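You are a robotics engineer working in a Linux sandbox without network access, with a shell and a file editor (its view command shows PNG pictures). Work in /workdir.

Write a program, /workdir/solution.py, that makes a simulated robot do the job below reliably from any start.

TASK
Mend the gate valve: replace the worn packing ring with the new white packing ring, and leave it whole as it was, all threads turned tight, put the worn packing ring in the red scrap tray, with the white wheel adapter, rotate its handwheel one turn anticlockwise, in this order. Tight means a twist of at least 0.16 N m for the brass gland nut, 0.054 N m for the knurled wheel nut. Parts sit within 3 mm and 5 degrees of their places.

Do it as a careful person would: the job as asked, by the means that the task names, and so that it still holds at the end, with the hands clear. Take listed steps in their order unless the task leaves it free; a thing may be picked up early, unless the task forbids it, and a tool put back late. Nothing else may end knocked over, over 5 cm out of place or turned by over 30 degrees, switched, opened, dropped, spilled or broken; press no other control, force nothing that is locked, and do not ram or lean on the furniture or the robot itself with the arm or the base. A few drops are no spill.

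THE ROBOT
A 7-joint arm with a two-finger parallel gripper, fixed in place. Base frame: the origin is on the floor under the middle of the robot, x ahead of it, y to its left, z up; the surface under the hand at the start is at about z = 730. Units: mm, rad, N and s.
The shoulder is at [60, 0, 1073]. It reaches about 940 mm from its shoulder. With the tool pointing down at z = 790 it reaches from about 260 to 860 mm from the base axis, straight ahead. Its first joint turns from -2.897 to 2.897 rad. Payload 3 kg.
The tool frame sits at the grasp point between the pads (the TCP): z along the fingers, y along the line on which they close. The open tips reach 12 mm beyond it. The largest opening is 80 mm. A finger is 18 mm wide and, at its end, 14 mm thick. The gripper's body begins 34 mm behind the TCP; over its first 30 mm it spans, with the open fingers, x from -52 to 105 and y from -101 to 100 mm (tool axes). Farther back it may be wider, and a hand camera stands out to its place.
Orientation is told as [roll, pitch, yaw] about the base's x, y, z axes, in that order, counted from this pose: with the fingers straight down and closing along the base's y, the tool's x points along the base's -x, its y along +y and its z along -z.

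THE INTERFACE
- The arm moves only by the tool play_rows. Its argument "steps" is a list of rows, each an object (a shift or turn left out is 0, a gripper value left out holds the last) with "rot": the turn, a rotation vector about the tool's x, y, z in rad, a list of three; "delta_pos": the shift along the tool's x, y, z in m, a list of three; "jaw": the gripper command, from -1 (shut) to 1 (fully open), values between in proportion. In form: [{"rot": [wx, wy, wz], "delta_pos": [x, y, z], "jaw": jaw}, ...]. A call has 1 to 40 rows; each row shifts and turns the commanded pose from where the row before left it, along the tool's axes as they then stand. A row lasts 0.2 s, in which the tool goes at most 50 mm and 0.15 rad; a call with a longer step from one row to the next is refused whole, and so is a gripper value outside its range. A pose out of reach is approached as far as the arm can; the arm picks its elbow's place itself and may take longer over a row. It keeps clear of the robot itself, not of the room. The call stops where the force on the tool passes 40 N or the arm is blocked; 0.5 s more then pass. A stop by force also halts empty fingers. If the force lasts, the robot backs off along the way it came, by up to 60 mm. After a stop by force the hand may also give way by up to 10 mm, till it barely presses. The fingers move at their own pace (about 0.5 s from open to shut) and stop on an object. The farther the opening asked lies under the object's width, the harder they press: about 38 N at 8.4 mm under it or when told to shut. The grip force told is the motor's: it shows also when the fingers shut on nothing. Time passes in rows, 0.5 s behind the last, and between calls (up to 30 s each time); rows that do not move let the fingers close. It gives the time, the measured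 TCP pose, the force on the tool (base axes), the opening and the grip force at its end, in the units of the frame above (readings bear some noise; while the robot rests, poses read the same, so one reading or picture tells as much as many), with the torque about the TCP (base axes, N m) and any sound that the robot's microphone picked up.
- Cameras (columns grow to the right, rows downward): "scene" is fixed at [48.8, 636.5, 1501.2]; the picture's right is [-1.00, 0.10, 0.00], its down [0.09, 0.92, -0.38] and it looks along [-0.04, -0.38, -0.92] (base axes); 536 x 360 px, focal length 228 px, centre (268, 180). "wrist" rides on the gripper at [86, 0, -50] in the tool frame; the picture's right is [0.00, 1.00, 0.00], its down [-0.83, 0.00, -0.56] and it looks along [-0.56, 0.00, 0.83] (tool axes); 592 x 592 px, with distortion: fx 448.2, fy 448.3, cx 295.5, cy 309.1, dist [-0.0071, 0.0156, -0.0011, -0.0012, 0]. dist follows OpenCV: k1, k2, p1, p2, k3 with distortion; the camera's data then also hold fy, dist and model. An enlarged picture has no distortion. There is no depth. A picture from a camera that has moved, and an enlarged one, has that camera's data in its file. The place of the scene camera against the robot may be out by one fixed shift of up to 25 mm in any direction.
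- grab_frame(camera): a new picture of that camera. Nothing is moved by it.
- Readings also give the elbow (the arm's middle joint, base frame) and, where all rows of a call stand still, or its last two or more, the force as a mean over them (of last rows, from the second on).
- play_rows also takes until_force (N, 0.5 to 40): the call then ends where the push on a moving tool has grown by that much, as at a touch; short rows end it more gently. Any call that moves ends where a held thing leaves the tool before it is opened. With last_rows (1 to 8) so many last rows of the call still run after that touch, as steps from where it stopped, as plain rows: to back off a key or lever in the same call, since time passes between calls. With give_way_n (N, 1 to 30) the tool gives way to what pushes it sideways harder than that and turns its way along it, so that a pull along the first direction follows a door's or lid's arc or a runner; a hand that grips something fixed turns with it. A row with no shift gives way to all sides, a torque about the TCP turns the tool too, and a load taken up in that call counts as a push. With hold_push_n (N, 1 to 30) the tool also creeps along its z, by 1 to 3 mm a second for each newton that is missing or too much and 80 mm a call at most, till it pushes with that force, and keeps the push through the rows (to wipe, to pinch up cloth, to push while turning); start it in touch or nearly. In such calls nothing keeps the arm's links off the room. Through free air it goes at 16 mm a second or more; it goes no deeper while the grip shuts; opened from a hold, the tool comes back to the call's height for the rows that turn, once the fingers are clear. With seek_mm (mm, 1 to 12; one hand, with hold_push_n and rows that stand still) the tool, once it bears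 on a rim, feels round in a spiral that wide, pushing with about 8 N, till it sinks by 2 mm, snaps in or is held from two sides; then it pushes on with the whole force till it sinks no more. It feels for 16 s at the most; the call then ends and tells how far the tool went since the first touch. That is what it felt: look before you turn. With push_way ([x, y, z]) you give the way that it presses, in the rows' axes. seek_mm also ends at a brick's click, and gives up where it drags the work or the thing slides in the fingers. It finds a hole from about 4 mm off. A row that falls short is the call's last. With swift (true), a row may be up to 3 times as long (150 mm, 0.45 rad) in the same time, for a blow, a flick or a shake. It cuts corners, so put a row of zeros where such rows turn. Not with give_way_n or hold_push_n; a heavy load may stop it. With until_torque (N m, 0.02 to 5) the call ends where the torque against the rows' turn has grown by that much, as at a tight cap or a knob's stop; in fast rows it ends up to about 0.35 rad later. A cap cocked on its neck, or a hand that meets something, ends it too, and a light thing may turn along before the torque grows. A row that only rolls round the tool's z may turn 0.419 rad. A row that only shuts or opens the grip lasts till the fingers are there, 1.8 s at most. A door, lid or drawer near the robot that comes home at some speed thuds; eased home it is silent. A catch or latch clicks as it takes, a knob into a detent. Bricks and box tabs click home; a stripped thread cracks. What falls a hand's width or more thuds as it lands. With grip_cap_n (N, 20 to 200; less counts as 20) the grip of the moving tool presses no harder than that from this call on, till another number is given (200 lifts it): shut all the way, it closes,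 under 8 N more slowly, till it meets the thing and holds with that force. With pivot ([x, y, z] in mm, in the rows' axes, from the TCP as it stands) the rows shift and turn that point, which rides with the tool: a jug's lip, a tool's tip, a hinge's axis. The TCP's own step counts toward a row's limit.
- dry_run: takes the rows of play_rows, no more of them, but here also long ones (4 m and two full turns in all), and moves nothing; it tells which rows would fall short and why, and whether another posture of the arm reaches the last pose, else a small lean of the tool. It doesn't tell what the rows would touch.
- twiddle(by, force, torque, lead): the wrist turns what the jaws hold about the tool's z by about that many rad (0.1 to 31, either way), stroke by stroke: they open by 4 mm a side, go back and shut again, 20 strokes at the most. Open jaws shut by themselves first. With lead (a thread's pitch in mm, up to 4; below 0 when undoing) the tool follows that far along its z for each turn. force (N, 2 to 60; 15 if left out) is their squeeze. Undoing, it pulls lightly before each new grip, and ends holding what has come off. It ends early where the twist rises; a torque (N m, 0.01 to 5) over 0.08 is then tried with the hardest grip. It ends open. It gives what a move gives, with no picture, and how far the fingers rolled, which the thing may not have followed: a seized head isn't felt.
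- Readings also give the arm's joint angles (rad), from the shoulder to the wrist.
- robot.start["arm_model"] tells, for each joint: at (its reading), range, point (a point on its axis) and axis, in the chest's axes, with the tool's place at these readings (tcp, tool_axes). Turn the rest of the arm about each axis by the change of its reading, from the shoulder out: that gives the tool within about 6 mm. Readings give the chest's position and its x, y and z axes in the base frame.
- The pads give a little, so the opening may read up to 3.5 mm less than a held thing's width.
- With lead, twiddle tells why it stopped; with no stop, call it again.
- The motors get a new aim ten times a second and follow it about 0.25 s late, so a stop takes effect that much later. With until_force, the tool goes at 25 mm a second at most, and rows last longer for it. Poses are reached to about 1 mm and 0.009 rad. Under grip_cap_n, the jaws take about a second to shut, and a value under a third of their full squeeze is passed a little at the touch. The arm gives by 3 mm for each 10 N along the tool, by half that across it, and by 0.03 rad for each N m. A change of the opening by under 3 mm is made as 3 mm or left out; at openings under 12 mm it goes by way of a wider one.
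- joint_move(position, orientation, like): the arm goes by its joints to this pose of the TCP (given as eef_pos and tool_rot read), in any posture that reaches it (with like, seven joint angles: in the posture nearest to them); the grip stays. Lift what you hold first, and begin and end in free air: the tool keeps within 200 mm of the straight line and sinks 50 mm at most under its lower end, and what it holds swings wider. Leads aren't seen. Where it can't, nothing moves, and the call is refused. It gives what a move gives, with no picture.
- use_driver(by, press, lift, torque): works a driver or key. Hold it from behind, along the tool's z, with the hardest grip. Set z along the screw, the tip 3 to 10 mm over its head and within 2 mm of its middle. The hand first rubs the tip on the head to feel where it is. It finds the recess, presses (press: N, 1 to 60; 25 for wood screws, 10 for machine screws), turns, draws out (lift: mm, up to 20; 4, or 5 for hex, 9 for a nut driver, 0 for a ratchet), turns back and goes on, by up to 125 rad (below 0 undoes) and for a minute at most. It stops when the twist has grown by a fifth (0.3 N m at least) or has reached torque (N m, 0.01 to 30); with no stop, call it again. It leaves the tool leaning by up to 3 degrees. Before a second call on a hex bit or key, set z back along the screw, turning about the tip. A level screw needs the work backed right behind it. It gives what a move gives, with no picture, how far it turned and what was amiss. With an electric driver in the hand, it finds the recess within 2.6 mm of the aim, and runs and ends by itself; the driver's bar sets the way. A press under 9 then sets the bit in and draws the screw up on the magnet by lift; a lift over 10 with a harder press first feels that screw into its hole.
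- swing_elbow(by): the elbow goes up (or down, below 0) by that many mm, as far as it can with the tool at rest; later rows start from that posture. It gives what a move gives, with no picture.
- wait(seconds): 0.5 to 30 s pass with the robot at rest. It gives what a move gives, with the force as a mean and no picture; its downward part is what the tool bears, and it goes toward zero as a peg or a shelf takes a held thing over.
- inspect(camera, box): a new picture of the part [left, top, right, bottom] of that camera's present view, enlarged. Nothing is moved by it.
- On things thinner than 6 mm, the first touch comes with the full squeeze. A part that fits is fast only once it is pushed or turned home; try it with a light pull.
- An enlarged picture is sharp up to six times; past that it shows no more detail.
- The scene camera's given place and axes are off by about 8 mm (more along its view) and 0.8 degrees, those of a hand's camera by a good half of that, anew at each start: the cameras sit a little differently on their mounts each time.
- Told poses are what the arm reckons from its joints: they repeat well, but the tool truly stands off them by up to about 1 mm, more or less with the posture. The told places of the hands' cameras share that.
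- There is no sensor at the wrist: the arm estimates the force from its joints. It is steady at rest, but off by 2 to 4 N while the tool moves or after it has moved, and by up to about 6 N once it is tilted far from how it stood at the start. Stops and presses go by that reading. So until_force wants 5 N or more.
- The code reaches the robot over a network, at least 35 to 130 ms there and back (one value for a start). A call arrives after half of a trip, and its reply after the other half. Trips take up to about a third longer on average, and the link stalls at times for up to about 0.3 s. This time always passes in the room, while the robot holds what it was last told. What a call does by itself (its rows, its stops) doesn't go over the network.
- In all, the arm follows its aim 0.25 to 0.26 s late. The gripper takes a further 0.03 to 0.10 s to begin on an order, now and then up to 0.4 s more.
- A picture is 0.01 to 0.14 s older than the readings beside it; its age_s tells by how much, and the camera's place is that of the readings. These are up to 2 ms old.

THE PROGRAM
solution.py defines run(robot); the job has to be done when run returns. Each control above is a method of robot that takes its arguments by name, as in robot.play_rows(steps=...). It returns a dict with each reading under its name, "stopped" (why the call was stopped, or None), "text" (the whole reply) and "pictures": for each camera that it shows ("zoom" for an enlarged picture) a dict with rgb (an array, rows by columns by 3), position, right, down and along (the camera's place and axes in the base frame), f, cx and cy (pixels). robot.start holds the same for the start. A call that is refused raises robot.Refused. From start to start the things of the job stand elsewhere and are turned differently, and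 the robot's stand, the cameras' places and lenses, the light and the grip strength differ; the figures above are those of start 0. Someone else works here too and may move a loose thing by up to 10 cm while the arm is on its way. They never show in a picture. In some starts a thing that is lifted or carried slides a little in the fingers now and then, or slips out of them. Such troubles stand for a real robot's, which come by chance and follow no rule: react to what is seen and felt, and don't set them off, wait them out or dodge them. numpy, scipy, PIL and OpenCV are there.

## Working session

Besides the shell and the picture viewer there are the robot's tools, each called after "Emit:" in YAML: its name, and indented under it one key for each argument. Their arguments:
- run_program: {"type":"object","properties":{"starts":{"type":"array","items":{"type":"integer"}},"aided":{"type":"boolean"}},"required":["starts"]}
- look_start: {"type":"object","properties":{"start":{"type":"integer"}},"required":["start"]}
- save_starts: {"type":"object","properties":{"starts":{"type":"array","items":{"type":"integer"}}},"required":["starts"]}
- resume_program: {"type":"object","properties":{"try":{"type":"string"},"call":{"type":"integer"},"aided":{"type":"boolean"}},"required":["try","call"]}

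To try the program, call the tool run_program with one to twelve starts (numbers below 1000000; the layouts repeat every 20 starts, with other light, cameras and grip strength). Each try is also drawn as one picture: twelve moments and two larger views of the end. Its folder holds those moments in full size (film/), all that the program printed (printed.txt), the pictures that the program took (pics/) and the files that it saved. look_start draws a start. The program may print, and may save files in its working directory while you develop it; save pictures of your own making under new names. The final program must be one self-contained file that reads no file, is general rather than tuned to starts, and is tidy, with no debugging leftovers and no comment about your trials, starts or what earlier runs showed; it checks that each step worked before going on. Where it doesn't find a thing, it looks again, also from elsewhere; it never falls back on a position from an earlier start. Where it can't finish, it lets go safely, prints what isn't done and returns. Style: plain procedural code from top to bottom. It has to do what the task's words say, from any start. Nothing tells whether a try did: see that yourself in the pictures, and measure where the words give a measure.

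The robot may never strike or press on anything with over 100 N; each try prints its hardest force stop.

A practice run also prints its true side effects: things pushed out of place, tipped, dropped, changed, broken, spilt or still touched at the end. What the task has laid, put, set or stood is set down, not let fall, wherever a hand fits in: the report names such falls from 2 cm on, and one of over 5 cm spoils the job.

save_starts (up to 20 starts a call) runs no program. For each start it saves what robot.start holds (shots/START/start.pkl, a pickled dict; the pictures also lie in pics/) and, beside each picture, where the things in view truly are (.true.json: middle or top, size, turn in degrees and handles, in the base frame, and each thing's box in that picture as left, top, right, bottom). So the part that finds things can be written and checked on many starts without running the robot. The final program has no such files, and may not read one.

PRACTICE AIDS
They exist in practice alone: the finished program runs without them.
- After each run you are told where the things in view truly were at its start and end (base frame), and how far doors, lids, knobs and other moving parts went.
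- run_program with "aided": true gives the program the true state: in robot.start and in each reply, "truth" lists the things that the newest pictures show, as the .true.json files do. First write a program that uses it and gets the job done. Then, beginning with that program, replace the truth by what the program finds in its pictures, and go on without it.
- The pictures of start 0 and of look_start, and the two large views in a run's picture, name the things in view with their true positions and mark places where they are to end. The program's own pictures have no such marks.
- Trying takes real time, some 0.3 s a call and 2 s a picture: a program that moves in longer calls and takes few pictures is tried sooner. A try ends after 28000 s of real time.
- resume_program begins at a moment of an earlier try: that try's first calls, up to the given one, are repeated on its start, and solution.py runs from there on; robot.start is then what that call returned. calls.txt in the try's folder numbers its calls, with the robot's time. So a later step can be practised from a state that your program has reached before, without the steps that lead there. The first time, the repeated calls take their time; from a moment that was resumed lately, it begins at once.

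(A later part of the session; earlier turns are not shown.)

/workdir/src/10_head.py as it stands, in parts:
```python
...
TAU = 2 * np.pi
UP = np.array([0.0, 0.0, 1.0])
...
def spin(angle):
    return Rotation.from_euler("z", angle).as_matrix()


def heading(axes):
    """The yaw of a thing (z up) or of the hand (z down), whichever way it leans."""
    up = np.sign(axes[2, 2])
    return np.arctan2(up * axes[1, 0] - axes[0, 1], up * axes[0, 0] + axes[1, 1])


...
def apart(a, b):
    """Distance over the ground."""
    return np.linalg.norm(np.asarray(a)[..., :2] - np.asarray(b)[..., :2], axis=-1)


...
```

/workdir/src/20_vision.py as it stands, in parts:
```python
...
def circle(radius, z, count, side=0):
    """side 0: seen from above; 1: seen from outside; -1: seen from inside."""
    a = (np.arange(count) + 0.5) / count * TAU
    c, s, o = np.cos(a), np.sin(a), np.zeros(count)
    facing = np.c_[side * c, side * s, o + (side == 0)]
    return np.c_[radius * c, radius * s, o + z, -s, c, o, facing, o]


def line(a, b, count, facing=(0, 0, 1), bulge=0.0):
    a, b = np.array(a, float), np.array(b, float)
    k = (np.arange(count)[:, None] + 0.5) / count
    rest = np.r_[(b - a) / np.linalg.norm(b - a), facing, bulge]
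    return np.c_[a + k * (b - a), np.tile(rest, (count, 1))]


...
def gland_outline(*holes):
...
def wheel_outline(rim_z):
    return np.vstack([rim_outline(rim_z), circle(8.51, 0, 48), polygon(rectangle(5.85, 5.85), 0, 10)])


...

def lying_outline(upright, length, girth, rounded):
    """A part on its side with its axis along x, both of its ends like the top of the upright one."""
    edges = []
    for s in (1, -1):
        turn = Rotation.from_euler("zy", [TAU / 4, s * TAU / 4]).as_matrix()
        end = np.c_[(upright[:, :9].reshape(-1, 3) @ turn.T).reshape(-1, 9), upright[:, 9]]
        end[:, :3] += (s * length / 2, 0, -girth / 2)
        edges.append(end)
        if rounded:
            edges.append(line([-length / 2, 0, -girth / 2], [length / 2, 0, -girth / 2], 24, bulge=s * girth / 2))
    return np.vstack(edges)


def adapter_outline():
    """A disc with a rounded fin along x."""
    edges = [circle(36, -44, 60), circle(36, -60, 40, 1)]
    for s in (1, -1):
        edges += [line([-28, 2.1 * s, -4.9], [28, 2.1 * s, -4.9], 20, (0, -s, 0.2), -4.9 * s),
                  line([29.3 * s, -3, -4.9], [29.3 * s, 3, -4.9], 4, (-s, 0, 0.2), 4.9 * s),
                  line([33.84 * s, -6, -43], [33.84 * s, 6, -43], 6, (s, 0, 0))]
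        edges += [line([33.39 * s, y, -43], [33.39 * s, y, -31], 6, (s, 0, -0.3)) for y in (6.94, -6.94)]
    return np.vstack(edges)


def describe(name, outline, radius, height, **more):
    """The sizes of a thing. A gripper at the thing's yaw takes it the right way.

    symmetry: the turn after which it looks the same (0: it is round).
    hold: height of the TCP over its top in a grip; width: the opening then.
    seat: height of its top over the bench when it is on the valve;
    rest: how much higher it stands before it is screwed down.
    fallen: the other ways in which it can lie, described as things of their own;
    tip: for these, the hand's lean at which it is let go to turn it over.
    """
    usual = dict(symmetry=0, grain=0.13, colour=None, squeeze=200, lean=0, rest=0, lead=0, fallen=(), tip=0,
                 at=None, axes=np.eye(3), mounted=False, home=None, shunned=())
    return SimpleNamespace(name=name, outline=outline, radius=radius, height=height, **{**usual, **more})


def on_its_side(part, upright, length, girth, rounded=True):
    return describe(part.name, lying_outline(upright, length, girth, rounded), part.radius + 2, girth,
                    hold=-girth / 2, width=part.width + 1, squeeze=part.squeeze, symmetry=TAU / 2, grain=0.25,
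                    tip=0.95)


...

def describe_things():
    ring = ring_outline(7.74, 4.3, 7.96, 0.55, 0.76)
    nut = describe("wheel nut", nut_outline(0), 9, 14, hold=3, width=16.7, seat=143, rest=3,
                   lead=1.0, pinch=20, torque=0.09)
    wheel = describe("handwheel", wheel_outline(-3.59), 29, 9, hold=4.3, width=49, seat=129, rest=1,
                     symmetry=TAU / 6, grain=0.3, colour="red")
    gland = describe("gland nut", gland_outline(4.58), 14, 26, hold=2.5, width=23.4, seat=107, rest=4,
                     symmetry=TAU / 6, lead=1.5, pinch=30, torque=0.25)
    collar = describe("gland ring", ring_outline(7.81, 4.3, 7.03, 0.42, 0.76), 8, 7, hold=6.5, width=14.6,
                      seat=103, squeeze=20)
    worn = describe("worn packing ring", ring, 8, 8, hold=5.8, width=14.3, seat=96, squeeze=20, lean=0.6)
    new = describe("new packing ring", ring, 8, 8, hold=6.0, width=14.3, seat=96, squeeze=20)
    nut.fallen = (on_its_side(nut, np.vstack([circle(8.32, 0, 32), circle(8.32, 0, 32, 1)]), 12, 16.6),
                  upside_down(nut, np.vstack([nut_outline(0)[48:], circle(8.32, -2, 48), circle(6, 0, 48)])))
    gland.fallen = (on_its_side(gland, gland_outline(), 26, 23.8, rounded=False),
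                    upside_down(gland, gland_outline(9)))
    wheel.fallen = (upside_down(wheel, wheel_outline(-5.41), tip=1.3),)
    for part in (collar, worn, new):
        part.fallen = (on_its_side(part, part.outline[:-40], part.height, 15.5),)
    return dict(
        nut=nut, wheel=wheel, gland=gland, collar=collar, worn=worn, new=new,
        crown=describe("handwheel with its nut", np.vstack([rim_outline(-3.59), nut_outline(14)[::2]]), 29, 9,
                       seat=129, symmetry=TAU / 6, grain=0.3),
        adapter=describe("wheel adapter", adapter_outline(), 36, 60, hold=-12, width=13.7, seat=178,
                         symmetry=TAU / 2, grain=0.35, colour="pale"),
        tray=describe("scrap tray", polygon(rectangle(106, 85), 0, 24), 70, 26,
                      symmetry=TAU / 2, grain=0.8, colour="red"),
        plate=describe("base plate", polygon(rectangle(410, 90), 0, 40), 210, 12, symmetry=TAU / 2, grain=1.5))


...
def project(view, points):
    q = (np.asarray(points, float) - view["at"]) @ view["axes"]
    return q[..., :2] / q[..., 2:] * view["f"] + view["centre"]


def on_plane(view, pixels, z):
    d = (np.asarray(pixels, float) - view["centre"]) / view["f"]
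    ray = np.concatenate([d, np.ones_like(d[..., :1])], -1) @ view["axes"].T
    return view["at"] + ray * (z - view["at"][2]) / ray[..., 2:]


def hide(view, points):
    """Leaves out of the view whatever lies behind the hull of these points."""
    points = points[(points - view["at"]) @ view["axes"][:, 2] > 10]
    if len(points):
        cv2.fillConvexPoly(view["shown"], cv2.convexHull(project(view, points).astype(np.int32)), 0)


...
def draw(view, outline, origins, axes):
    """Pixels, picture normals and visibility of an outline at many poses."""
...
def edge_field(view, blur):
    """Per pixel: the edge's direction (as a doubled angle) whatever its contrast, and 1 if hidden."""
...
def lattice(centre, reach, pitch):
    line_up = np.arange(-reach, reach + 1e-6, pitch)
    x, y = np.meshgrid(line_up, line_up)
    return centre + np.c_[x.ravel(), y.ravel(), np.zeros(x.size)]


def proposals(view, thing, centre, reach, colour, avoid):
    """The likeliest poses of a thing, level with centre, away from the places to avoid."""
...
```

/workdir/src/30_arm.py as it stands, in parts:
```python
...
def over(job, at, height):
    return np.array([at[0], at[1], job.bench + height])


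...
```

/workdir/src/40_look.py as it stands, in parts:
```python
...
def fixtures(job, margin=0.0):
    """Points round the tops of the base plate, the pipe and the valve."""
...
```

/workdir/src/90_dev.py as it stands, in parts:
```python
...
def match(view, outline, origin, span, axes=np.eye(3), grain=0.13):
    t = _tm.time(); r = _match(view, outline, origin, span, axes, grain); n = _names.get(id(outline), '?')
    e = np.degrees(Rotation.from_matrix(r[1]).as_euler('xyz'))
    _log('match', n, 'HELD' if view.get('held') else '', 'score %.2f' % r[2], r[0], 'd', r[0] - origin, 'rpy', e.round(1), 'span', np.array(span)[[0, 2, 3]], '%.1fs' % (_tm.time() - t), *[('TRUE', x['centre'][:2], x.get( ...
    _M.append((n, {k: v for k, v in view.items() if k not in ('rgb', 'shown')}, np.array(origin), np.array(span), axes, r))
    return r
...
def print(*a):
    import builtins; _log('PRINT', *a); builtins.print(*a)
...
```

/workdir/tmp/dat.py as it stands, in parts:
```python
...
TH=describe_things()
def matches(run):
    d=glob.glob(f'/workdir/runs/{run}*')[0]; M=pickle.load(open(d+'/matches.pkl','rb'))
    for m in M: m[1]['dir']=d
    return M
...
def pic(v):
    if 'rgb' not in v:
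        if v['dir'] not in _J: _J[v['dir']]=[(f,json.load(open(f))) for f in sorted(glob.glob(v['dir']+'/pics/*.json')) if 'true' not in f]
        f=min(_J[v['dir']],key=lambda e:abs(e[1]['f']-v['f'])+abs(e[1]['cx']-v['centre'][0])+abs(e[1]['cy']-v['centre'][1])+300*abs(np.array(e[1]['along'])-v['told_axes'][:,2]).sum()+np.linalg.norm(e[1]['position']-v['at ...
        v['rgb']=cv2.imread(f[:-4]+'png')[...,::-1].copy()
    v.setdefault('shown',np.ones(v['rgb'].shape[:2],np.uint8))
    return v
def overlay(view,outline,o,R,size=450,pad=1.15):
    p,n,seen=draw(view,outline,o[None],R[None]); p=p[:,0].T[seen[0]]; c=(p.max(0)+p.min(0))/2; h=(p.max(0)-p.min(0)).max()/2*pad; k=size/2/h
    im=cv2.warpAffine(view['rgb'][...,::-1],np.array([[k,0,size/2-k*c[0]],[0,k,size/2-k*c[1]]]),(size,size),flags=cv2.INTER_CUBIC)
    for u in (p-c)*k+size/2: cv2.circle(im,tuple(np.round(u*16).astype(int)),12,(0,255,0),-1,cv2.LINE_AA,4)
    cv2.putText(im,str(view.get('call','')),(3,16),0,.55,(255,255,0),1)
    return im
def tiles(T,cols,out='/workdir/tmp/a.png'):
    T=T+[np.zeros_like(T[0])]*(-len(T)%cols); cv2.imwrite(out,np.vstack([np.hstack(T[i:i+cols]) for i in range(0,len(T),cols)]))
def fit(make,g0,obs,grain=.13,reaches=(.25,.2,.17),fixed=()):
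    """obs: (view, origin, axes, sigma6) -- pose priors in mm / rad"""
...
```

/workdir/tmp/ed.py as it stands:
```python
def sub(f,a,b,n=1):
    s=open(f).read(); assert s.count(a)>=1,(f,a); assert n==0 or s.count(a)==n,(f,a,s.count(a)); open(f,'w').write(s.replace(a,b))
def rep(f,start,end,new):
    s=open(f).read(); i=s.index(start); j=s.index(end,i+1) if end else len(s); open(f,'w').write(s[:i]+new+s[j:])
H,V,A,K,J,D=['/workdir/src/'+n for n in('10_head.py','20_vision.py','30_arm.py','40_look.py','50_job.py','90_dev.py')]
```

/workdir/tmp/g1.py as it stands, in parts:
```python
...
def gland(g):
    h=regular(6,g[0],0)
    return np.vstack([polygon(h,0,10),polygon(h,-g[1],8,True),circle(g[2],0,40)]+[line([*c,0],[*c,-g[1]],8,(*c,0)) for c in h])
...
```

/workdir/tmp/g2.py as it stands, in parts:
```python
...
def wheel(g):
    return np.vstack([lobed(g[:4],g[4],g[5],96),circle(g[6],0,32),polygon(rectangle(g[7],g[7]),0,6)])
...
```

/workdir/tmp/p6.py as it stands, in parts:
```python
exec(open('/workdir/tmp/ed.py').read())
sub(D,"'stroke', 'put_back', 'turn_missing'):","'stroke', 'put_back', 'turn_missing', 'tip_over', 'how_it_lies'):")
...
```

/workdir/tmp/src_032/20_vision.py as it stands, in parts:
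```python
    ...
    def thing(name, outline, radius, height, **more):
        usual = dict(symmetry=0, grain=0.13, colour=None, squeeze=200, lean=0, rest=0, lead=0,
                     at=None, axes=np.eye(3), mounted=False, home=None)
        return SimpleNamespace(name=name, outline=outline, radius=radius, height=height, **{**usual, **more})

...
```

```bash
cd /workdir && cat > tmp/t8.py <<'E'
exec(open('/workdir/tmp/dat.py').read())
def views(s,key,tilt_,n,minscale=0):
    L=[]
    for m in matches(s):
        v=m[1]; t=[x for x in v['truth'] if key in x['name'] and 'centre' in x and x['tilt']==tilt_]
        if t and not v['held']:
            c=np.array(t[0]['centre'],float); p=project(v,c)
            if (p>70).all() and (p<520).all() and v['f']/np.linalg.norm(c-v['at'])>minscale: L.append((v['f']/np.linalg.norm(c-v['at']),v['call'],v,c,t[0]))
    L.sort(key=lambda e:-e[0]); return L[:n]
E
cat > tmp/t9.py <<'E'
exec(open('/workdir/tmp/t8.py').read())
obs=[]
for s in (1,2,9,14):
    for e in views(f'033_start{s}','knurled',180,1): obs.append((pic(e[2]),e[3]+[0,0,7],np.eye(3),np.array([1.,1,1,0,0,0])))
mk=lambda g: np.vstack([circle(g[0],0,48),circle(g[1],0,32),circle(g[0],g[2],32,1),circle(g[3],g[2],48)])
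g=fit(mk,[6.3,2.7,-3,8.32],obs)
T=[overlay(o[0],mk(g),*match(o[0],mk(g),o[1],[2,2,3,0,0,0],o[2])[:2],size=380,pad=1.5) for o in obs]
L=views('033_start17','knurled',90,200); print(L[0][4], [(round(e[0],1),e[1],round(np.degrees(np.arctan2(*e[2]['axes'][1::-1,2])))) for e in L[::6]])
for e in L[::max(1,len(L)//4)][:4]:
    v=pic(e[2]); f=TH['nut'].fallen[0]; r=match(v,f.outline,e[3]+[0,0,8],[5,5,5,0,0,1.6],np.eye(3),f.grain); print(r[0]-e[3],heading(r[1]),r[2]); T.append(overlay(v,f.outline,*r[:2],size=380,pad=1.5))
tiles(T,4)
E
python3 tmp/t9.py
```

```text
shape [6.311, 2.763, -2.976, 8.239]
    188 [ 0.53  0.53 -0.31] 0.75
    192 [-1.47  0.9  -0.46] 0.76
    187 [ 0.23 -0.18  0.06] 0.78
    179 [-0.16 -0.34  0.48] 0.80
{'name': 'knurled wheel nut', 'centre': [466.0, 155.0, 739.0], 'size': [18.0, 17.0, 14.0], 'yaw': 81.0, 'tilt': 90, 'foot_top_z': [730.0, 747.0]} [(np.float64(5.4), 473, 89), (np.float64(4.8), 374, 18), (np.float64(4.6), 429, 25)]
[ 2.15 -7.46 15.7 ] -0.14874534082263674 0.49291793379432397
[ 2.21 -7.63 16.01] -0.14042736809416537 0.4796629378127743
[5.27 2.06 0.81] -0.06502582454992395 0.30858385498326873
[4.28 1.45 2.83] -0.051387949583937255 0.2997740729345035
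```

View /workdir/tmp/a.png

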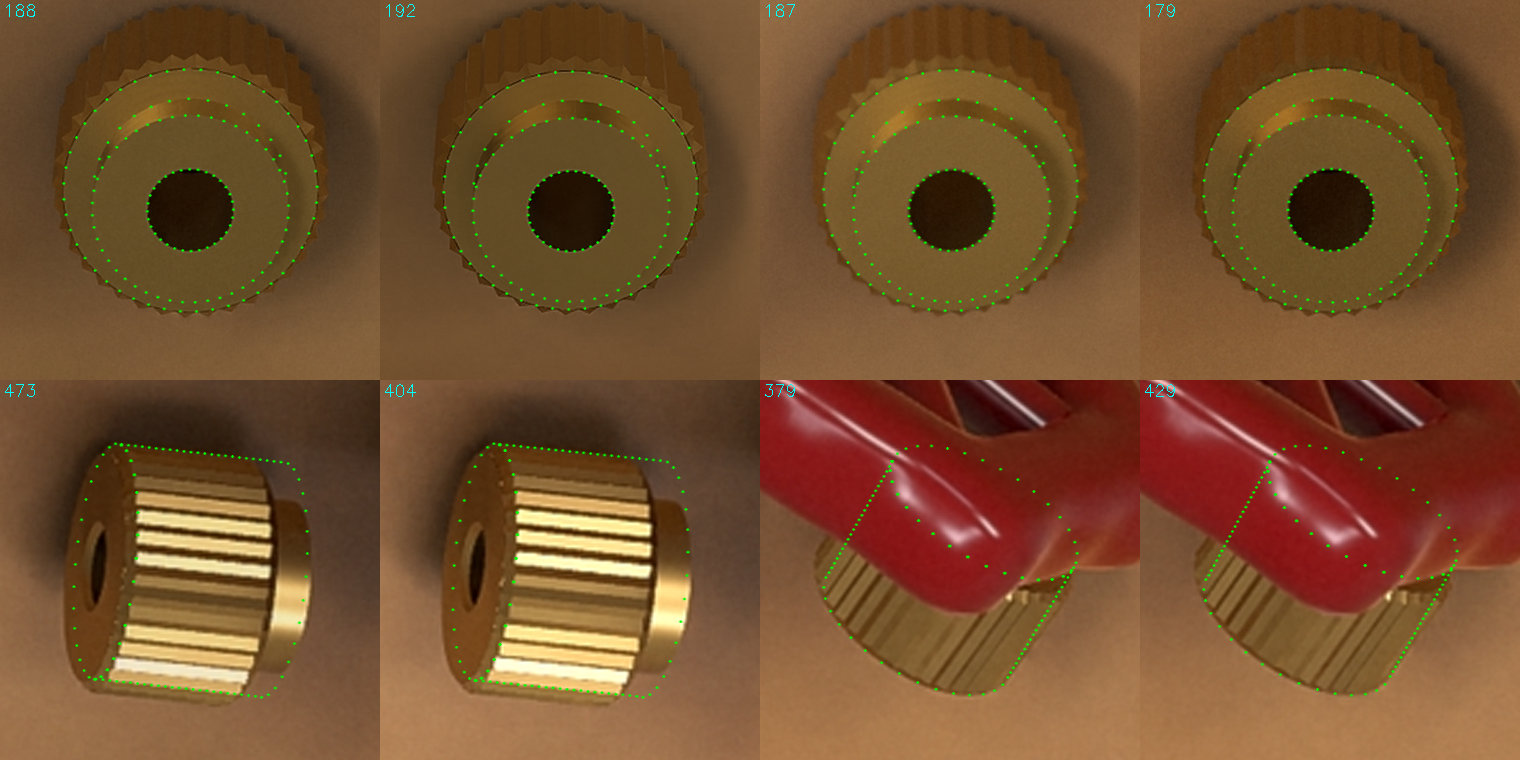

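```bash
cd /workdir && cat > tmp/p1.py <<'E'
exec(open('/workdir/tmp/ed.py').read())
rep(V,'def lying_outline','def adapter_outline','''def lying_outline(top, foot, length, girth, rods=()):
    """A part on its side, its top towards -x, from the outlines of its ends and its rods (radius, from, to)."""
    edges = [line([a, 0, 0], [b, 0, 0], int(2 * (b - a)), bulge=s * radius) for radius, a, b in rods for s in (1, -1)]
    for s, end in ((-1, top), (1, foot)):
        turn = Rotation.from_euler("zy", [TAU / 4, s * TAU / 4]).as_matrix()
        edges.append(np.c_[(end[:, :9].reshape(-1, 3) @ turn.T).reshape(-1, 9), end[:, 9]])
        edges[-1][:, 0] += s * length / 2
    return np.vstack(edges) - np.eye(10)[2] * girth / 2


''')
rep(V,'def on_its_side','def describe_things','''def on_its_side(part, top, foot, girth, rods=()):
    return describe(part.name, lying_outline(top, foot, part.height, girth, rods), part.radius + 2, girth,
                    hold=-girth / 2, width=part.width + 1, squeeze=part.squeeze, grain=0.25, tip=(-0.3, 0.9),
                    symmetry=TAU / 2 if top is foot else TAU)


def upside_down(part, outline, tip=(-0.3, 0.9)):
    return describe(part.name, outline, part.radius, part.height, hold=-part.height / 3, width=part.width,
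                    symmetry=part.symmetry, grain=part.grain, colour=part.colour, tip=tip)


''')
rep(V,'    nut.fallen = (','    return dict(','''    boss = np.vstack([circle(6.31, 0, 48), circle(2.76, 0, 32), circle(6.31, -3, 32, 1), circle(8.24, -3, 48)])
    nut.fallen = (on_its_side(nut, np.vstack([nut.outline[::2], circle(8.6, -0.6, 40, 1)]),
                              np.vstack([boss[::2], circle(6.31, 0, 32, 1), circle(8.6, -3.2, 40, 1)]),
                              17.4, [(8.8, -6.4, 3.8), (6.31, 4, 7)]),
                  upside_down(nut, boss))
    mouth = gland_outline(9)
    gland.fallen = (on_its_side(gland, gland.outline, mouth, 23.8), upside_down(gland, mouth))
    wheel.fallen = (upside_down(wheel, wheel_outline(-5.41), tip=(-0.55, 1.35)),)
    for part in (collar, worn, new):
        end = part.outline[:-40]
        part.fallen = (on_its_side(part, end, end, 15.5, [(7.77, -3.3, 3.3)]),)
''')
sub(V,"tip: for these, the hand's lean at which it is let go to turn it over.","tip: for these, the leans at which the hand takes it and lets it go to turn it over.")
sub(V,"fallen=(), tip=0,","fallen=(), tip=None,")
E
python3 tmp/p1.py && cat > tmp/t9.py <<'E'
exec(open('/workdir/tmp/t8.py').read())
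T=[]
for s,key,n,k in (('033_start17','knurled','nut',1),('033_start9','gland ring','collar',2),('033_start14','gland ring','collar',2),('032_start29','white packing','new',3),('033_start9','gland nut','gland',2),('033_start14','gland nut','gland',2)):
    L=views(s,key,90,400,2.5); print(s,key,len(L),L and L[0][4])
    for e in L[::max(1,len(L)//k)][:k]:
        v=pic(e[2]); f=TH[n].fallen[0]; at=np.r_[e[3][:2],e[4]['foot_top_z'][0]+f.height] if n!='gland' else e[3]+[0,0,12]
        R=[match(v,f.outline,at,[4,4,4,0,0,1.6],spin(a),f.grain) for a in (0,np.pi)]; r=max(R,key=lambda r:r[2])
        print('  ',e[1],round(e[0],1),r[0]-at,'%.2f'%heading(r[1]),[round(r[2],2) for r in R]); T.append(overlay(v,f.outline,*r[:2],size=380,pad=1.5))
tiles(T,4)
E
python3 tmp/t9.py
```

```text
033_start17 knurled 16 {'name': 'knurled wheel nut', 'centre': [466.0, 155.0, 739.0], 'size': [18.0, 17.0, 14.0], 'yaw': 81.0, 'tilt': 90, 'foot_top_z': [730.0, 747.0]}
   473 5.4 [ 0.93 -3.27  3.11] 2.99 [0.45, 0.68]
033_start9 gland ring 6 {'name': 'brass gland ring', 'centre': [280.0, 302.0, 737.0], 'size': [16.0, 16.0, 7.0], 'yaw': -56.0, 'tilt': 90, 'foot_top_z': [727.0, 747.0]}
   891 7.5 [ 0.87 -0.84  4.61] -2.55 [0.5, 0.5]
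   1096 7.2 [ 2.58 -3.6   5.81] -2.48 [0.51, 0.51]
033_start14 gland ring 26 {'name': 'brass gland ring', 'centre': [601.0, 122.0, 737.0], 'size': [16.0, 16.0, 7.0], 'yaw': -107.0, 'tilt': 90, 'foot_top_z': [727.0, 747.0]}
   1356 7.4 [ 0.14 -0.21  3.32] 2.84 [0.6, 0.6]
   1717 7.1 [-0.23 -0.64  4.89] 2.84 [0.61, 0.61]
032_start29 white packing 26 {'name': 'white packing ring', 'centre': [262.0, 680.0, 737.0], 'size': [15.0, 15.0, 8.0], 'yaw': 12.0, 'tilt': 90, 'foot_top_z': [727.0, 747.0]}
   448 7.7 [-0.86  0.52 -0.46] -1.37 [0.67, 0.67]
   491 7.1 [0.77 1.22 0.78] 1.77 [0.63, 0.63]
   556 6.7 [-1.64  1.44  2.19] 1.77 [0.75, 0.75]
033_start9 gland nut 7 {'name': 'brass gland nut', 'centre': [239.0, 320.0, 742.0], 'size': [24.0, 28.0, 26.0], 'yaw': 86.0, 'tilt': 90, 'foot_top_z': [724.0, 760.0]}
   601 11.1 [-0.75  0.63  0.24] -0.08 [0.84, 0.63]
   593 8.4 [-0.21  0.01  2.07] 3.07 [0.58, 0.61]
033_start14 gland nut 40 {'name': 'brass gland nut', 'centre': [611.0, 127.0, 742.0], 'size': [24.0, 28.0, 26.0], 'yaw': 75.0, 'tilt': 90, 'foot_top_z': [724.0, 760.0]}
   1005 11.2 [ 1.08 -0.6   0.45] -0.27 [0.86, 0.67]
   926 8.7 [-0.68  0.05  2.04] -0.27 [0.71, 0.57]
```

View /workdir/tmp/a.png

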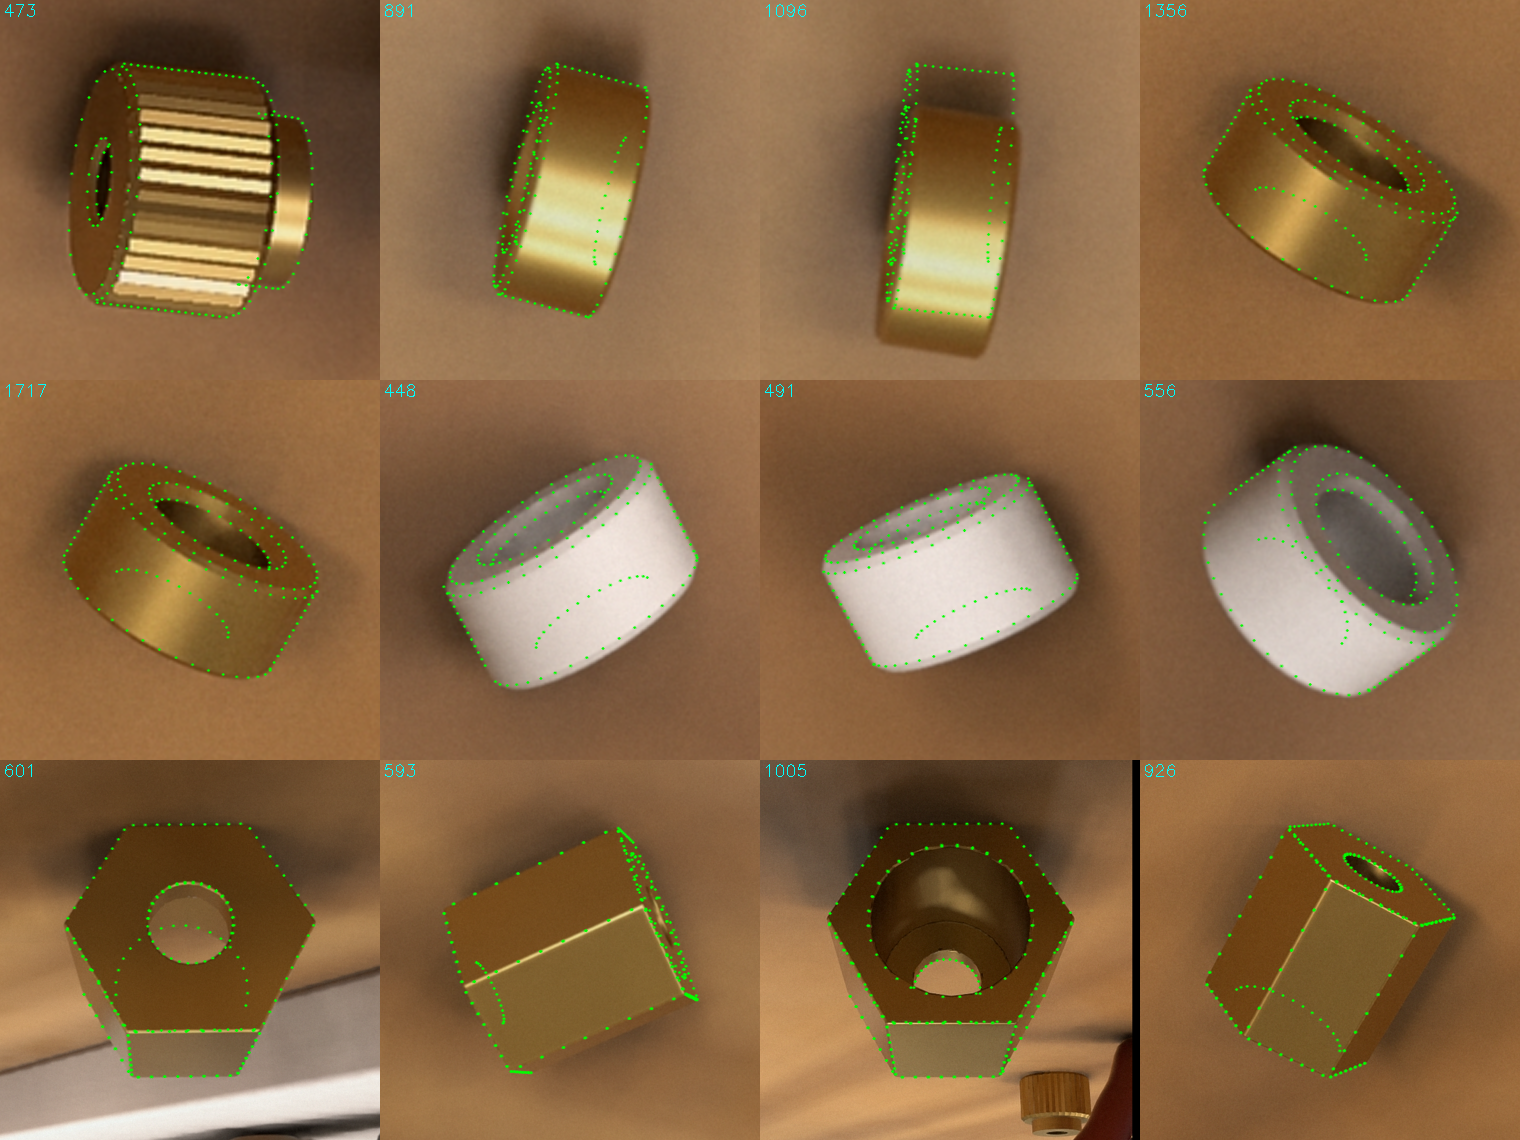

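```bash
cd /workdir && cat > tmp/p2.py <<'E'
exec(open('/workdir/tmp/ed.py').read())
sub(V,'''    for s, end in ((-1, top), (1, foot)):
''','''    for s, end in ((-1, top), (1, foot)):
        end = end[(end[:, :2] * end[:, 6:8]).sum(1) >= 0]
''')
E
python3 tmp/p2.py && cat >> tmp/t8.py <<'E'
def wide_views(run):
    M=matches(run); d=M[0][1]['dir']; out=[]
    for f in sorted(glob.glob(d+'/pics/*zoom.json')):
        j=json.load(open(f))
        if j['f']>1150 or j['position'][2]<1030: continue
        k=int(f.split('/')[-1].split('_')[0])
        c=[m[1] for m in M if abs(np.array(j['along'])-m[1]['told_axes'][:,2]).sum()<.003 and np.linalg.norm(j['position']-m[1]['at'])<9]
        if not c: continue
        b=min(c,key=lambda v:abs(k-1.05*v['call']))
        out.append((f,dict(b,f=j['f'],centre=np.array([j['cx'],j['cy']]))))
    return out
def load(f,v):
    v=dict(v); v['rgb']=cv2.imread(f[:-4]+'png')[...,::-1].copy(); v['shown']=np.ones(v['rgb'].shape[:2],np.uint8); return v
E
cat > tmp/t10.py <<'E'
exec(open('/workdir/tmp/t8.py').read())
for s,key,n,tl in (('033_start17','knurled','nut',90),('033_start1','knurled','nut',180),('033_start14','knurled','nut',180),('033_start9','gland ring','collar',90),('033_start14','gland ring','collar',90),('032_start29','white packing','new',90),('033_start14','gland nut','gland',90)):
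    L=[]
    for f,v in wide_views(s):
        t=[x for x in v['truth'] if key in x['name'] and 'centre' in x and x['tilt']==tl]
        if t and not v['held']:
            c=np.array(t[0]['centre'],float); p=project(v,c)
            if (p>30).all() and (p<560).all(): L.append((f,v,c))
    form=TH[n].fallen[0 if tl==90 else 1]; print(s,key,len(L))
    for f,v,c in L[::max(1,len(L)//4)][:4]:
        v=load(f,v); t0=time.time(); cen=on_plane(v,np.array([296.,296]),730+form.height+6); P=proposals(v,form,cen,150,None,[])
        print('   ',f[-13:-5],'px/mm %.1f'%(v['f']/np.linalg.norm(c-v['at'])),[(round(float(apart(a,c))),round(heading(R),1)) for a,R in P],'%.1fs'%(time.time()-t0))
E
python3 tmp/t10.py
```

```text
033_start17 knurled 10
    370_zoom px/mm 1.5 [(141, np.float64(0.9)), (186, np.float64(-2.4)), (59, np.float64(2.2))] 5.2s
    418_zoom px/mm 1.6 [(61, np.float64(-0.9)), (66, np.float64(-0.9)), (58, np.float64(2.4))] 5.2s
    449_zoom px/mm 1.4 [(182, np.float64(0.9)), (25, np.float64(1.7)), (193, np.float64(0.9))] 5.1s
    475_zoom px/mm 1.4 [(141, np.float64(0.9)), (59, np.float64(2.2)), (181, np.float64(-2.4))] 5.2s
033_start1 knurled 8
    187_zoom px/mm 1.7 [(2, np.float64(0.0)), (122, np.float64(0.0)), (112, np.float64(0.0))] 0.3s
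    223_zoom px/mm 1.5 [(2, np.float64(0.0)), (90, np.float64(0.0)), (122, np.float64(0.0))] 0.2s
    347_zoom px/mm 1.5 [(3, np.float64(0.0)), (123, np.float64(0.0)), (89, np.float64(0.0))] 0.2s
    464_zoom px/mm 1.5 [(2, np.float64(0.0)), (90, np.float64(0.0)), (121, np.float64(0.0))] 0.2s
033_start14 knurled 35
    091_zoom px/mm 1.9 [(2, np.float64(0.0)), (143, np.float64(0.0)), (43, np.float64(0.0))] 0.3s
    432_zoom px/mm 2.0 [(3, np.float64(0.0)), (120, np.float64(0.0)), (28, np.float64(0.0))] 0.3s
    626_zoom px/mm 1.8 [(3, np.float64(0.0)), (185, np.float64(0.0)), (46, np.float64(0.0))] 0.3s
    872_zoom px/mm 1.9 [(4, np.float64(0.0)), (120, np.float64(0.0)), (138, np.float64(0.0))] 0.3s
033_start9 gland ring 12
    041_zoom px/mm 1.7 [(170, np.float64(2.1)), (140, np.float64(1.4)), (183, np.float64(1.0))] 1.8s
    070_zoom px/mm 1.8 [(150, np.float64(1.9)), (129, np.float64(0.7)), (160, np.float64(0.7))] 1.6s
    759_zoom px/mm 1.8 [(146, np.float64(1.0)), (102, np.float64(0.7)), (139, np.float64(0.7))] 1.7s
    944_zoom px/mm 1.8 [(146, np.float64(1.0)), (104, np.float64(1.0)), (115, np.float64(0.7))] 1.7s
033_start14 gland ring 22
    248_zoom px/mm 2.1 [(89, np.float64(1.0)), (121, np.float64(2.4)), (3, np.float64(2.8))] 1.4s
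    432_zoom px/mm 2.1 [(121, np.float64(2.4)), (89, np.float64(1.0)), (80, np.float64(0.2))] 1.5s
    604_zoom px/mm 2.1 [(89, np.float64(1.0)), (121, np.float64(2.4)), (79, np.float64(0.0))] 1.5s
    781_zoom px/mm 2.1 [(90, np.float64(1.0)), (121, np.float64(2.4)), (79, np.float64(0.0))] 1.5s
032_start29 white packing 2
    439_zoom px/mm 2.0 [(5, np.float64(1.7)), (166, np.float64(1.0)), (167, np.float64(1.4))] 1.6s
    589_zoom px/mm 2.0 [(5, np.float64(1.7)), (11, np.float64(2.1)), (167, np.float64(1.7))] 1.6s
033_start14 gland nut 6
    055_zoom px/mm 1.9 [(161, np.float64(2.7)), (3, np.float64(2.8)), (93, np.float64(-0.3))] 9.3s
    124_zoom px/mm 1.9 [(149, np.float64(2.7)), (4, np.float64(2.8)), (108, np.float64(-0.2))] 9.5s
    751_zoom px/mm 1.9 [(149, np.float64(2.7)), (103, np.float64(-0.2)), (2, np.float64(2.8))] 9.8s
    834_zoom px/mm 1.9 [(91, np.float64(-0.3)), (2, np.float64(2.8)), (160, np.float64(2.7))] 9.7s
```

```bash
cd /workdir && cat > tmp/t10.py <<'E'
exec(open('/workdir/tmp/t8.py').read())
def agreement(view, field, outline, origins, axes):
    scores = []
    for i in range(0, len(origins), 4000):
        (u, v), (nx, ny), seen = draw(view, outline, origins[i:i + 4000], axes[i:i + 4000])
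        e = cv2.remap(field, u.astype(np.float32), v.astype(np.float32), cv2.INTER_LINEAR, borderValue=(0, 0, 1))
        a,b=nx * nx - ny * ny, 2 * nx * ny
        if COV:
            w=seen/(seen.sum(1,keepdims=True)+1e-6); a=a-(a*w).sum(1,keepdims=True); b=b-(b*w).sum(1,keepdims=True)
        along = e[..., 0] * a + e[..., 1] * b
        count = np.maximum((seen * (1 - e[..., 2])).sum(1), 0.75 * seen.sum(1))
        scores.append((along * seen).sum(1) / (count + 1))
    return np.concatenate(scores)
def props(view, thing, places, blur):
    scale = view["f"] / np.linalg.norm(places.mean(0) - view["at"])
    field = edge_field(view, blur * scale)
    turns = spin(np.arange(0, min(thing.symmetry,np.pi) + 1e-6, 2.5 * blur / thing.radius)[:, None])
    scores = np.array([agreement(view, field, thing.outline[::2], places, np.tile(turn, (len(places), 1, 1))) for turn in turns])
    found = []
    while len(found) < 6:
        turn, place = np.unravel_index(scores.argmax(), scores.shape)
        found.append((places[place], scores.max()))
        scores[:, apart(places, places[place]) < thing.radius] = 0
    return found
for s,key,n,tl in (('033_start17','knurled','nut',90),('033_start9','gland ring','collar',90),('033_start14','gland ring','collar',90),('032_start29','white packing','new',90),('033_start14','gland nut','gland',90)):
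    L=[]; pl=[m for m in matches(s) if m[0]=='plate'][0][5]; job=SimpleNamespace(valve=pl[0],bench=pl[0][2]-12,plate=SimpleNamespace(axes=pl[1]))
    for f,v in wide_views(s):
        t=[x for x in v['truth'] if key in x['name'] and 'centre' in x and x['tilt']==tl]
        if t and not v['held']:
            c=np.array(t[0]['centre'],float); p=project(v,c)
            if (p>30).all() and (p<560).all(): L.append((f,v,c))
    form=TH[n].fallen[0 if tl==90 else 1]; print(s,key,len(L))
    for f,v,c in L[::max(1,len(L)//3)][:3]:
        v=load(f,v); out=[]
        for pts in fixtures(job)[1:]: hide(v,np.vstack([pts,pts*[1,1,0]+UP*742]))
        for COV,blur in ((0,.95),(1,.95),(1,.65)):
            cen=on_plane(v,np.array([296.,296]),730+form.height+3); P=props(v,form,lattice(cen,140,1.4*blur),blur)
            out.append(' '.join(('*' if apart(a,c)<10 else '')+'%d'%(100*R) for a,R in P))
        print('   ',f[-13:-5],' | '.join(out))
E
python3 tmp/t10.py
```

```text
033_start17 knurled 10
    370_zoom 46 41 39 39 33 31 | 45 42 35 30 *30 28 | 42 39 *33 31 28 26
    423_zoom 43 38 37 36 35 32 | 42 39 36 *34 29 29 | 39 37 *32 31 29 27
    475_zoom 45 41 39 38 36 33 | 44 41 37 *32 30 29 | 40 37 *37 31 29 28
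033_start9 gland ring 12
    041_zoom 73 65 64 62 61 60 | 59 *47 41 40 37 35 | 58 *46 42 38 36 *34
    080_zoom 65 63 60 59 57 56 | 64 60 41 *39 38 34 | 62 61 *44 34 33 32
    863_zoom 68 67 65 65 63 62 | 65 *47 41 38 35 35 | 56 *44 41 40 37 35
033_start14 gland ring 22
    248_zoom 63 60 55 52 52 *51 | 61 44 *41 36 35 35 | 52 *47 43 40 36 34
    455_zoom 63 58 57 57 56 55 | 55 50 49 40 40 39 | 53 42 41 40 38 37
    773_zoom 67 *63 59 54 53 52 | *60 45 36 35 33 32 | *52 39 34 33 32 29
032_start29 white packing 2
    439_zoom *60 42 *40 40 34 33 | *47 44 39 32 30 28 | *52 42 41 30 30 27
    589_zoom *61 39 39 38 35 32 | *49 38 35 35 32 30 | *54 36 35 30 28 25
033_start14 gland nut 6
    055_zoom 63 55 54 *54 51 49 | *47 47 46 45 33 32 | *55 44 43 40 34 33
    751_zoom 61 *57 55 54 53 50 | *54 44 43 42 32 31 | *59 44 42 39 31 30
    911_zoom 56 55 55 *53 51 46 | *48 47 44 43 35 34 | *53 44 43 39 33 32
```

```bash
cd /workdir && cat > tmp/t11.py <<'E'
exec(open('/workdir/tmp/t8.py').read())
R={}
for s in (20,22,29,31,37,42):
  try: M=matches(f'032_start{s}')
  except: continue
  for n,v,o,sp,ax,r in M:
    if n not in TH or r[2]<.5: continue
    (u,w),(nx,ny),seen=draw(v,TH[n].outline,r[0][None],r[1][None]); a,b=(nx*nx-ny*ny)[seen].mean(),(2*nx*ny)[seen].mean()
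    R.setdefault((n,bool(v['held'])),[]).append((r[2],a*a+b*b))
for k,L in sorted(R.items()):
    L=np.array(L); print(k,len(L),'score pct',np.percentile(L[:,0],[0,10,50]),'loss',np.percentile(L[:,1],[50,100]))
E
python3 tmp/t11.py; ls runs | grep 032
```

```text
('adapter', False) 10 score pct [0.77 0.79 0.86] loss [0.04 0.06]
('adapter', True) 5 score pct [0.73 0.73 0.76] loss [0.04 0.04]
('collar', False) 13 score pct [0.8  0.81 0.86] loss [0.01 0.03]
('collar', True) 11 score pct [0.7  0.7  0.74] loss [0.06 0.09]
('crown', False) 12 score pct [0.78 0.8  0.82] loss [0.03 0.07]
('gland', False) 28 score pct [0.74 0.83 0.87] loss [0.   0.01]
('gland', True) 21 score pct [0.79 0.83 0.87] loss [0.02 0.03]
('new', False) 16 score pct [0.5  0.86 0.9 ] loss [0.01 0.05]
('new', True) 3 score pct [0.64 0.64 0.65] loss [0.07 0.08]
('nut', False) 62 score pct [0.58 0.71 0.78] loss [0.03 0.1 ]
('nut', True) 11 score pct [0.81 0.82 0.85] loss [0.06 0.09]
('plate', False) 4 score pct [0.53 0.54 0.57] loss [0.01 0.01]
('tray', False) 16 score pct [0.54 0.86 0.91] loss [0.  0.1]
('tray', True) 2 score pct [0.92 0.92 0.92] loss [0. 0.]
('wheel', False) 13 score pct [0.7  0.71 0.79] loss [0.03 0.04]
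('wheel', True) 14 score pct [0.75 0.76 0.81] loss [0.07 0.09]
('worn', False) 27 score pct [0.75 0.79 0.89] loss [0.01 0.04]
('worn', True) 10 score pct [0.59 0.64 0.69] loss [0.   0.08]
032_start21
032_start29
032_start31
032_start32
032_start33
032_start34
032_start35
032_start37
032_start38
032_start39
032_start42
032_start48
```

```bash
cd /workdir && for p in "14 505 526" "17 425 442"; do set -- $p; echo "== $1"; awk -v a=$2 -v b=$3 '{n=$1; gsub(/[\[\]]/,"",n); if(n+0>=a && n+0<=b) print}' runs/033_start$1/log.txt | grep -v "match" | cut -c1-200; done; cat runs/032_start*/log.txt | grep swing_elbow | sed 's/.*w [0-9.]* *\[\(.*\)\] stop.*/\1/' | awk '{a=$3<0?-$3:$3; b=$5<0?-$5:$5; n++; if(a>1)k++; if(b>1)l++; if(a>m)m=a} END{print n,k,l,m}'
```

```text
== 14
[525] PRINT Trouble with 'right': the arm fell short of its aim (out of reach).
[525] recover
[525] search handwheel
== 17
[441] PRINT Trouble with 'right': the arm fell short of its aim (out of reach).
[441] recover
[441] search handwheel
65 12 12 999,
```

```bash
cd /workdir && for p in "14 478 526" "17 421 442"; do set -- $p; echo "== $1"; awk -v a=$2 -v b=$3 '{n=$1; gsub(/[\[\]]/,"",n); if(n+0>=a && n+0<=b) print}' runs/033_start$1/log.txt | grep  "swing_elbow" | cut -c1-200; done; python3 - <<'E'
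import re,glob,numpy as np,json
J=[]
for f in glob.glob('/workdir/runs/032_start*/log.txt'):
    for l in open(f):
        if 'swing_elbow {' in l:
            m=re.findall(r'\[([^\[\]]*)\]',l); j=np.array(m[-1].split(),float); J.append(j)
            if abs(j[2])>.8 or abs(j[4])>1: print(f[-16:-8],l[:6],m[1],m[2],j)
print(len(J))
for s,a in ((14,525),(17,441)):
    fs=sorted(glob.glob(f'/workdir/runs/033_start{s}/pics/*zoom.json'))
    import pickle; M=pickle.load(open(f'/workdir/runs/033_start{s}/matches.pkl','rb'))
    print([(m[1]['call'],m[1]['tcp'].round().tolist()) for m in M if a-14<m[1]['call']<a+8])
E
```

```text
== 14
== 17
_start39 [245]  240.0, 381.4, 943.2 0.001, 0.004, 0.628 [ 0.2 -0.3  0.9  2.6  0.3  0.7  0.3]
_start48 [233]  238.4, 380.9, 940.9 -0.011, 0.001, 0.637 [ 0.3 -0.2  0.9  2.6  0.3  0.7  0.3]
53
[(517, [486.0, 461.0, 1025.0]), (518, [486.0, 461.0, 1025.0])]
[(429, [368.0, 148.0, 1024.0]), (430, [368.0, 148.0, 1024.0]), (448, [364.0, 145.0, 1026.0])]
```

```bash
cd /workdir && cat > tmp/t12.py <<'E'
exec(open('/workdir/tmp/t8.py').read())
KEY=dict(nut='knurled', wheel='handwheel', gland='gland nut', collar='gland ring', worn='worn',new='white packing')
n=sys.argv[1]; th=TH[n]; forms=(th,*th.fallen)
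for runs in (['032_start%d'%s for s in (21,29,31,32,33,34,35,37,38,39)],['033_start%d'%s for s in (1,2,9,14,17,18)]):
  for s in runs:
    done=set()
    for m in matches(s):
        v=m[1]; t=[x for x in v['truth'] if KEY[n] in x['name'] and 'centre' in x]
        if m[0].split('/')[0]!=n or not t or v['held'] or t[0]['centre'][2]>750 or not 890<v['tcp'][2]<950 or apart(m[2],t[0]['centre'])>12: continue
        tl=t[0]['tilt']; key=(tl,int(t[0]['centre'][0]))
        if key in done or (s[2]=='3' and tl==0): continue
        done.add(key); v=pic(v); fl=np.r_[t[0]['centre'][:2],730.]
        R=[match(v,f.outline,fl+UP*f.height,[6,6,5,0,0,f.symmetry/2],np.eye(3),f.grain) for f in forms]
        print(s,v['call'],'tilt',tl,[('%.2f'%r[2],'%.1f'%(r[0][2]-730-f.height)) for r,f in zip(R,forms)])
E
(python3 tmp/t12.py wheel > tmp/o1.txt &  python3 tmp/t12.py nut > tmp/o2.txt; wait); cat tmp/o1.txt tmp/o2.txt | sed "s/'//g"
```

```text
032_start21 466 tilt 0 [(0.88, -4.0), (0.83, -2.6)]
032_start31 729 tilt 0 [(0.88, -1.5), (0.82, -1.9)]
032_start32 514 tilt 0 [(0.88, -1.2), (0.82, -1.7)]
032_start33 486 tilt 0 [(0.72, -4.7), (0.68, -3.4)]
032_start34 503 tilt 0 [(0.75, -3.9), (0.70, -3.2)]
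032_start35 498 tilt 0 [(0.74, -3.4), (0.82, -0.9)]
032_start37 556 tilt 0 [(0.73, -2.9), (0.66, -1.3)]
032_start38 496 tilt 0 [(0.88, -3.3), (0.82, -3.6)]
032_start38 521 tilt 0 [(0.89, -4.1), (0.84, -3.0)]
032_start38 550 tilt 0 [(0.87, -2.4), (0.84, -3.0)]
032_start39 476 tilt 0 [(0.91, -3.6), (0.83, -2.1)]
033_start1 516 tilt 180 [(0.71, -4.4), (0.72, -2.5)]
033_start2 357 tilt 180 [(0.70, -4.4), (0.68, -0.5)]
033_start9 456 tilt 163 [(0.50, 6.2), (0.49, -2.7)]
032_start21 506 tilt 0 [(0.98, -0.7), (0.37, 4.4), (0.36, 4.1)]
032_start31 795 tilt 0 [(0.81, -1.2), (0.31, 1.1), (0.28, -3.5)]
032_start32 568 tilt 0 [(0.87, -0.8), (0.30, 1.7), (0.29, -5.0)]
032_start33 526 tilt 0 [(0.86, -2.3), (0.36, -9.9), (0.31, 2.5)]
032_start34 566 tilt 0 [(0.83, -2.2), (0.30, -1.1), (0.25, -4.0)]
032_start35 551 tilt 0 [(0.82, -1.6), (0.28, -3.9), (0.27, -5.9)]
032_start37 620 tilt 0 [(0.80, -0.5), (0.33, -3.6), (0.28, -4.0)]
032_start38 583 tilt 0 [(0.77, -2.2), (0.32, -5.4), (0.24, -3.6)]
032_start39 516 tilt 0 [(0.80, -1.5), (0.31, -4.8), (0.28, -5.1)]
033_start1 186 tilt 180 [(0.43, -3.4), (0.33, -6.5), (0.76, -0.3)]
033_start2 190 tilt 180 [(0.46, -5.0), (0.29, -8.8), (0.75, 0.0)]
033_start9 169 tilt 180 [(0.44, -3.0), (0.33, 1.5), (0.78, 0.4)]
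033_start14 177 tilt 180 [(0.43, -3.3), (0.34, 6.1), (0.80, 0.6)]
```

```bash
cd /workdir && cat > tmp/t13.py <<'E'
exec(open('/workdir/tmp/t8.py').read())
T=[]
for s,c in (('032_start35',498),('032_start33',486),('033_start1',516),('033_start2',357)):
    m=[m for m in matches(s) if m[1]['call']==c][0]; v=pic(m[1]); T.append(cv2.resize(v['rgb'][...,::-1],(592,592)))
tiles(T,2)
E
python3 tmp/t13.py
```

```text
(no output)
```

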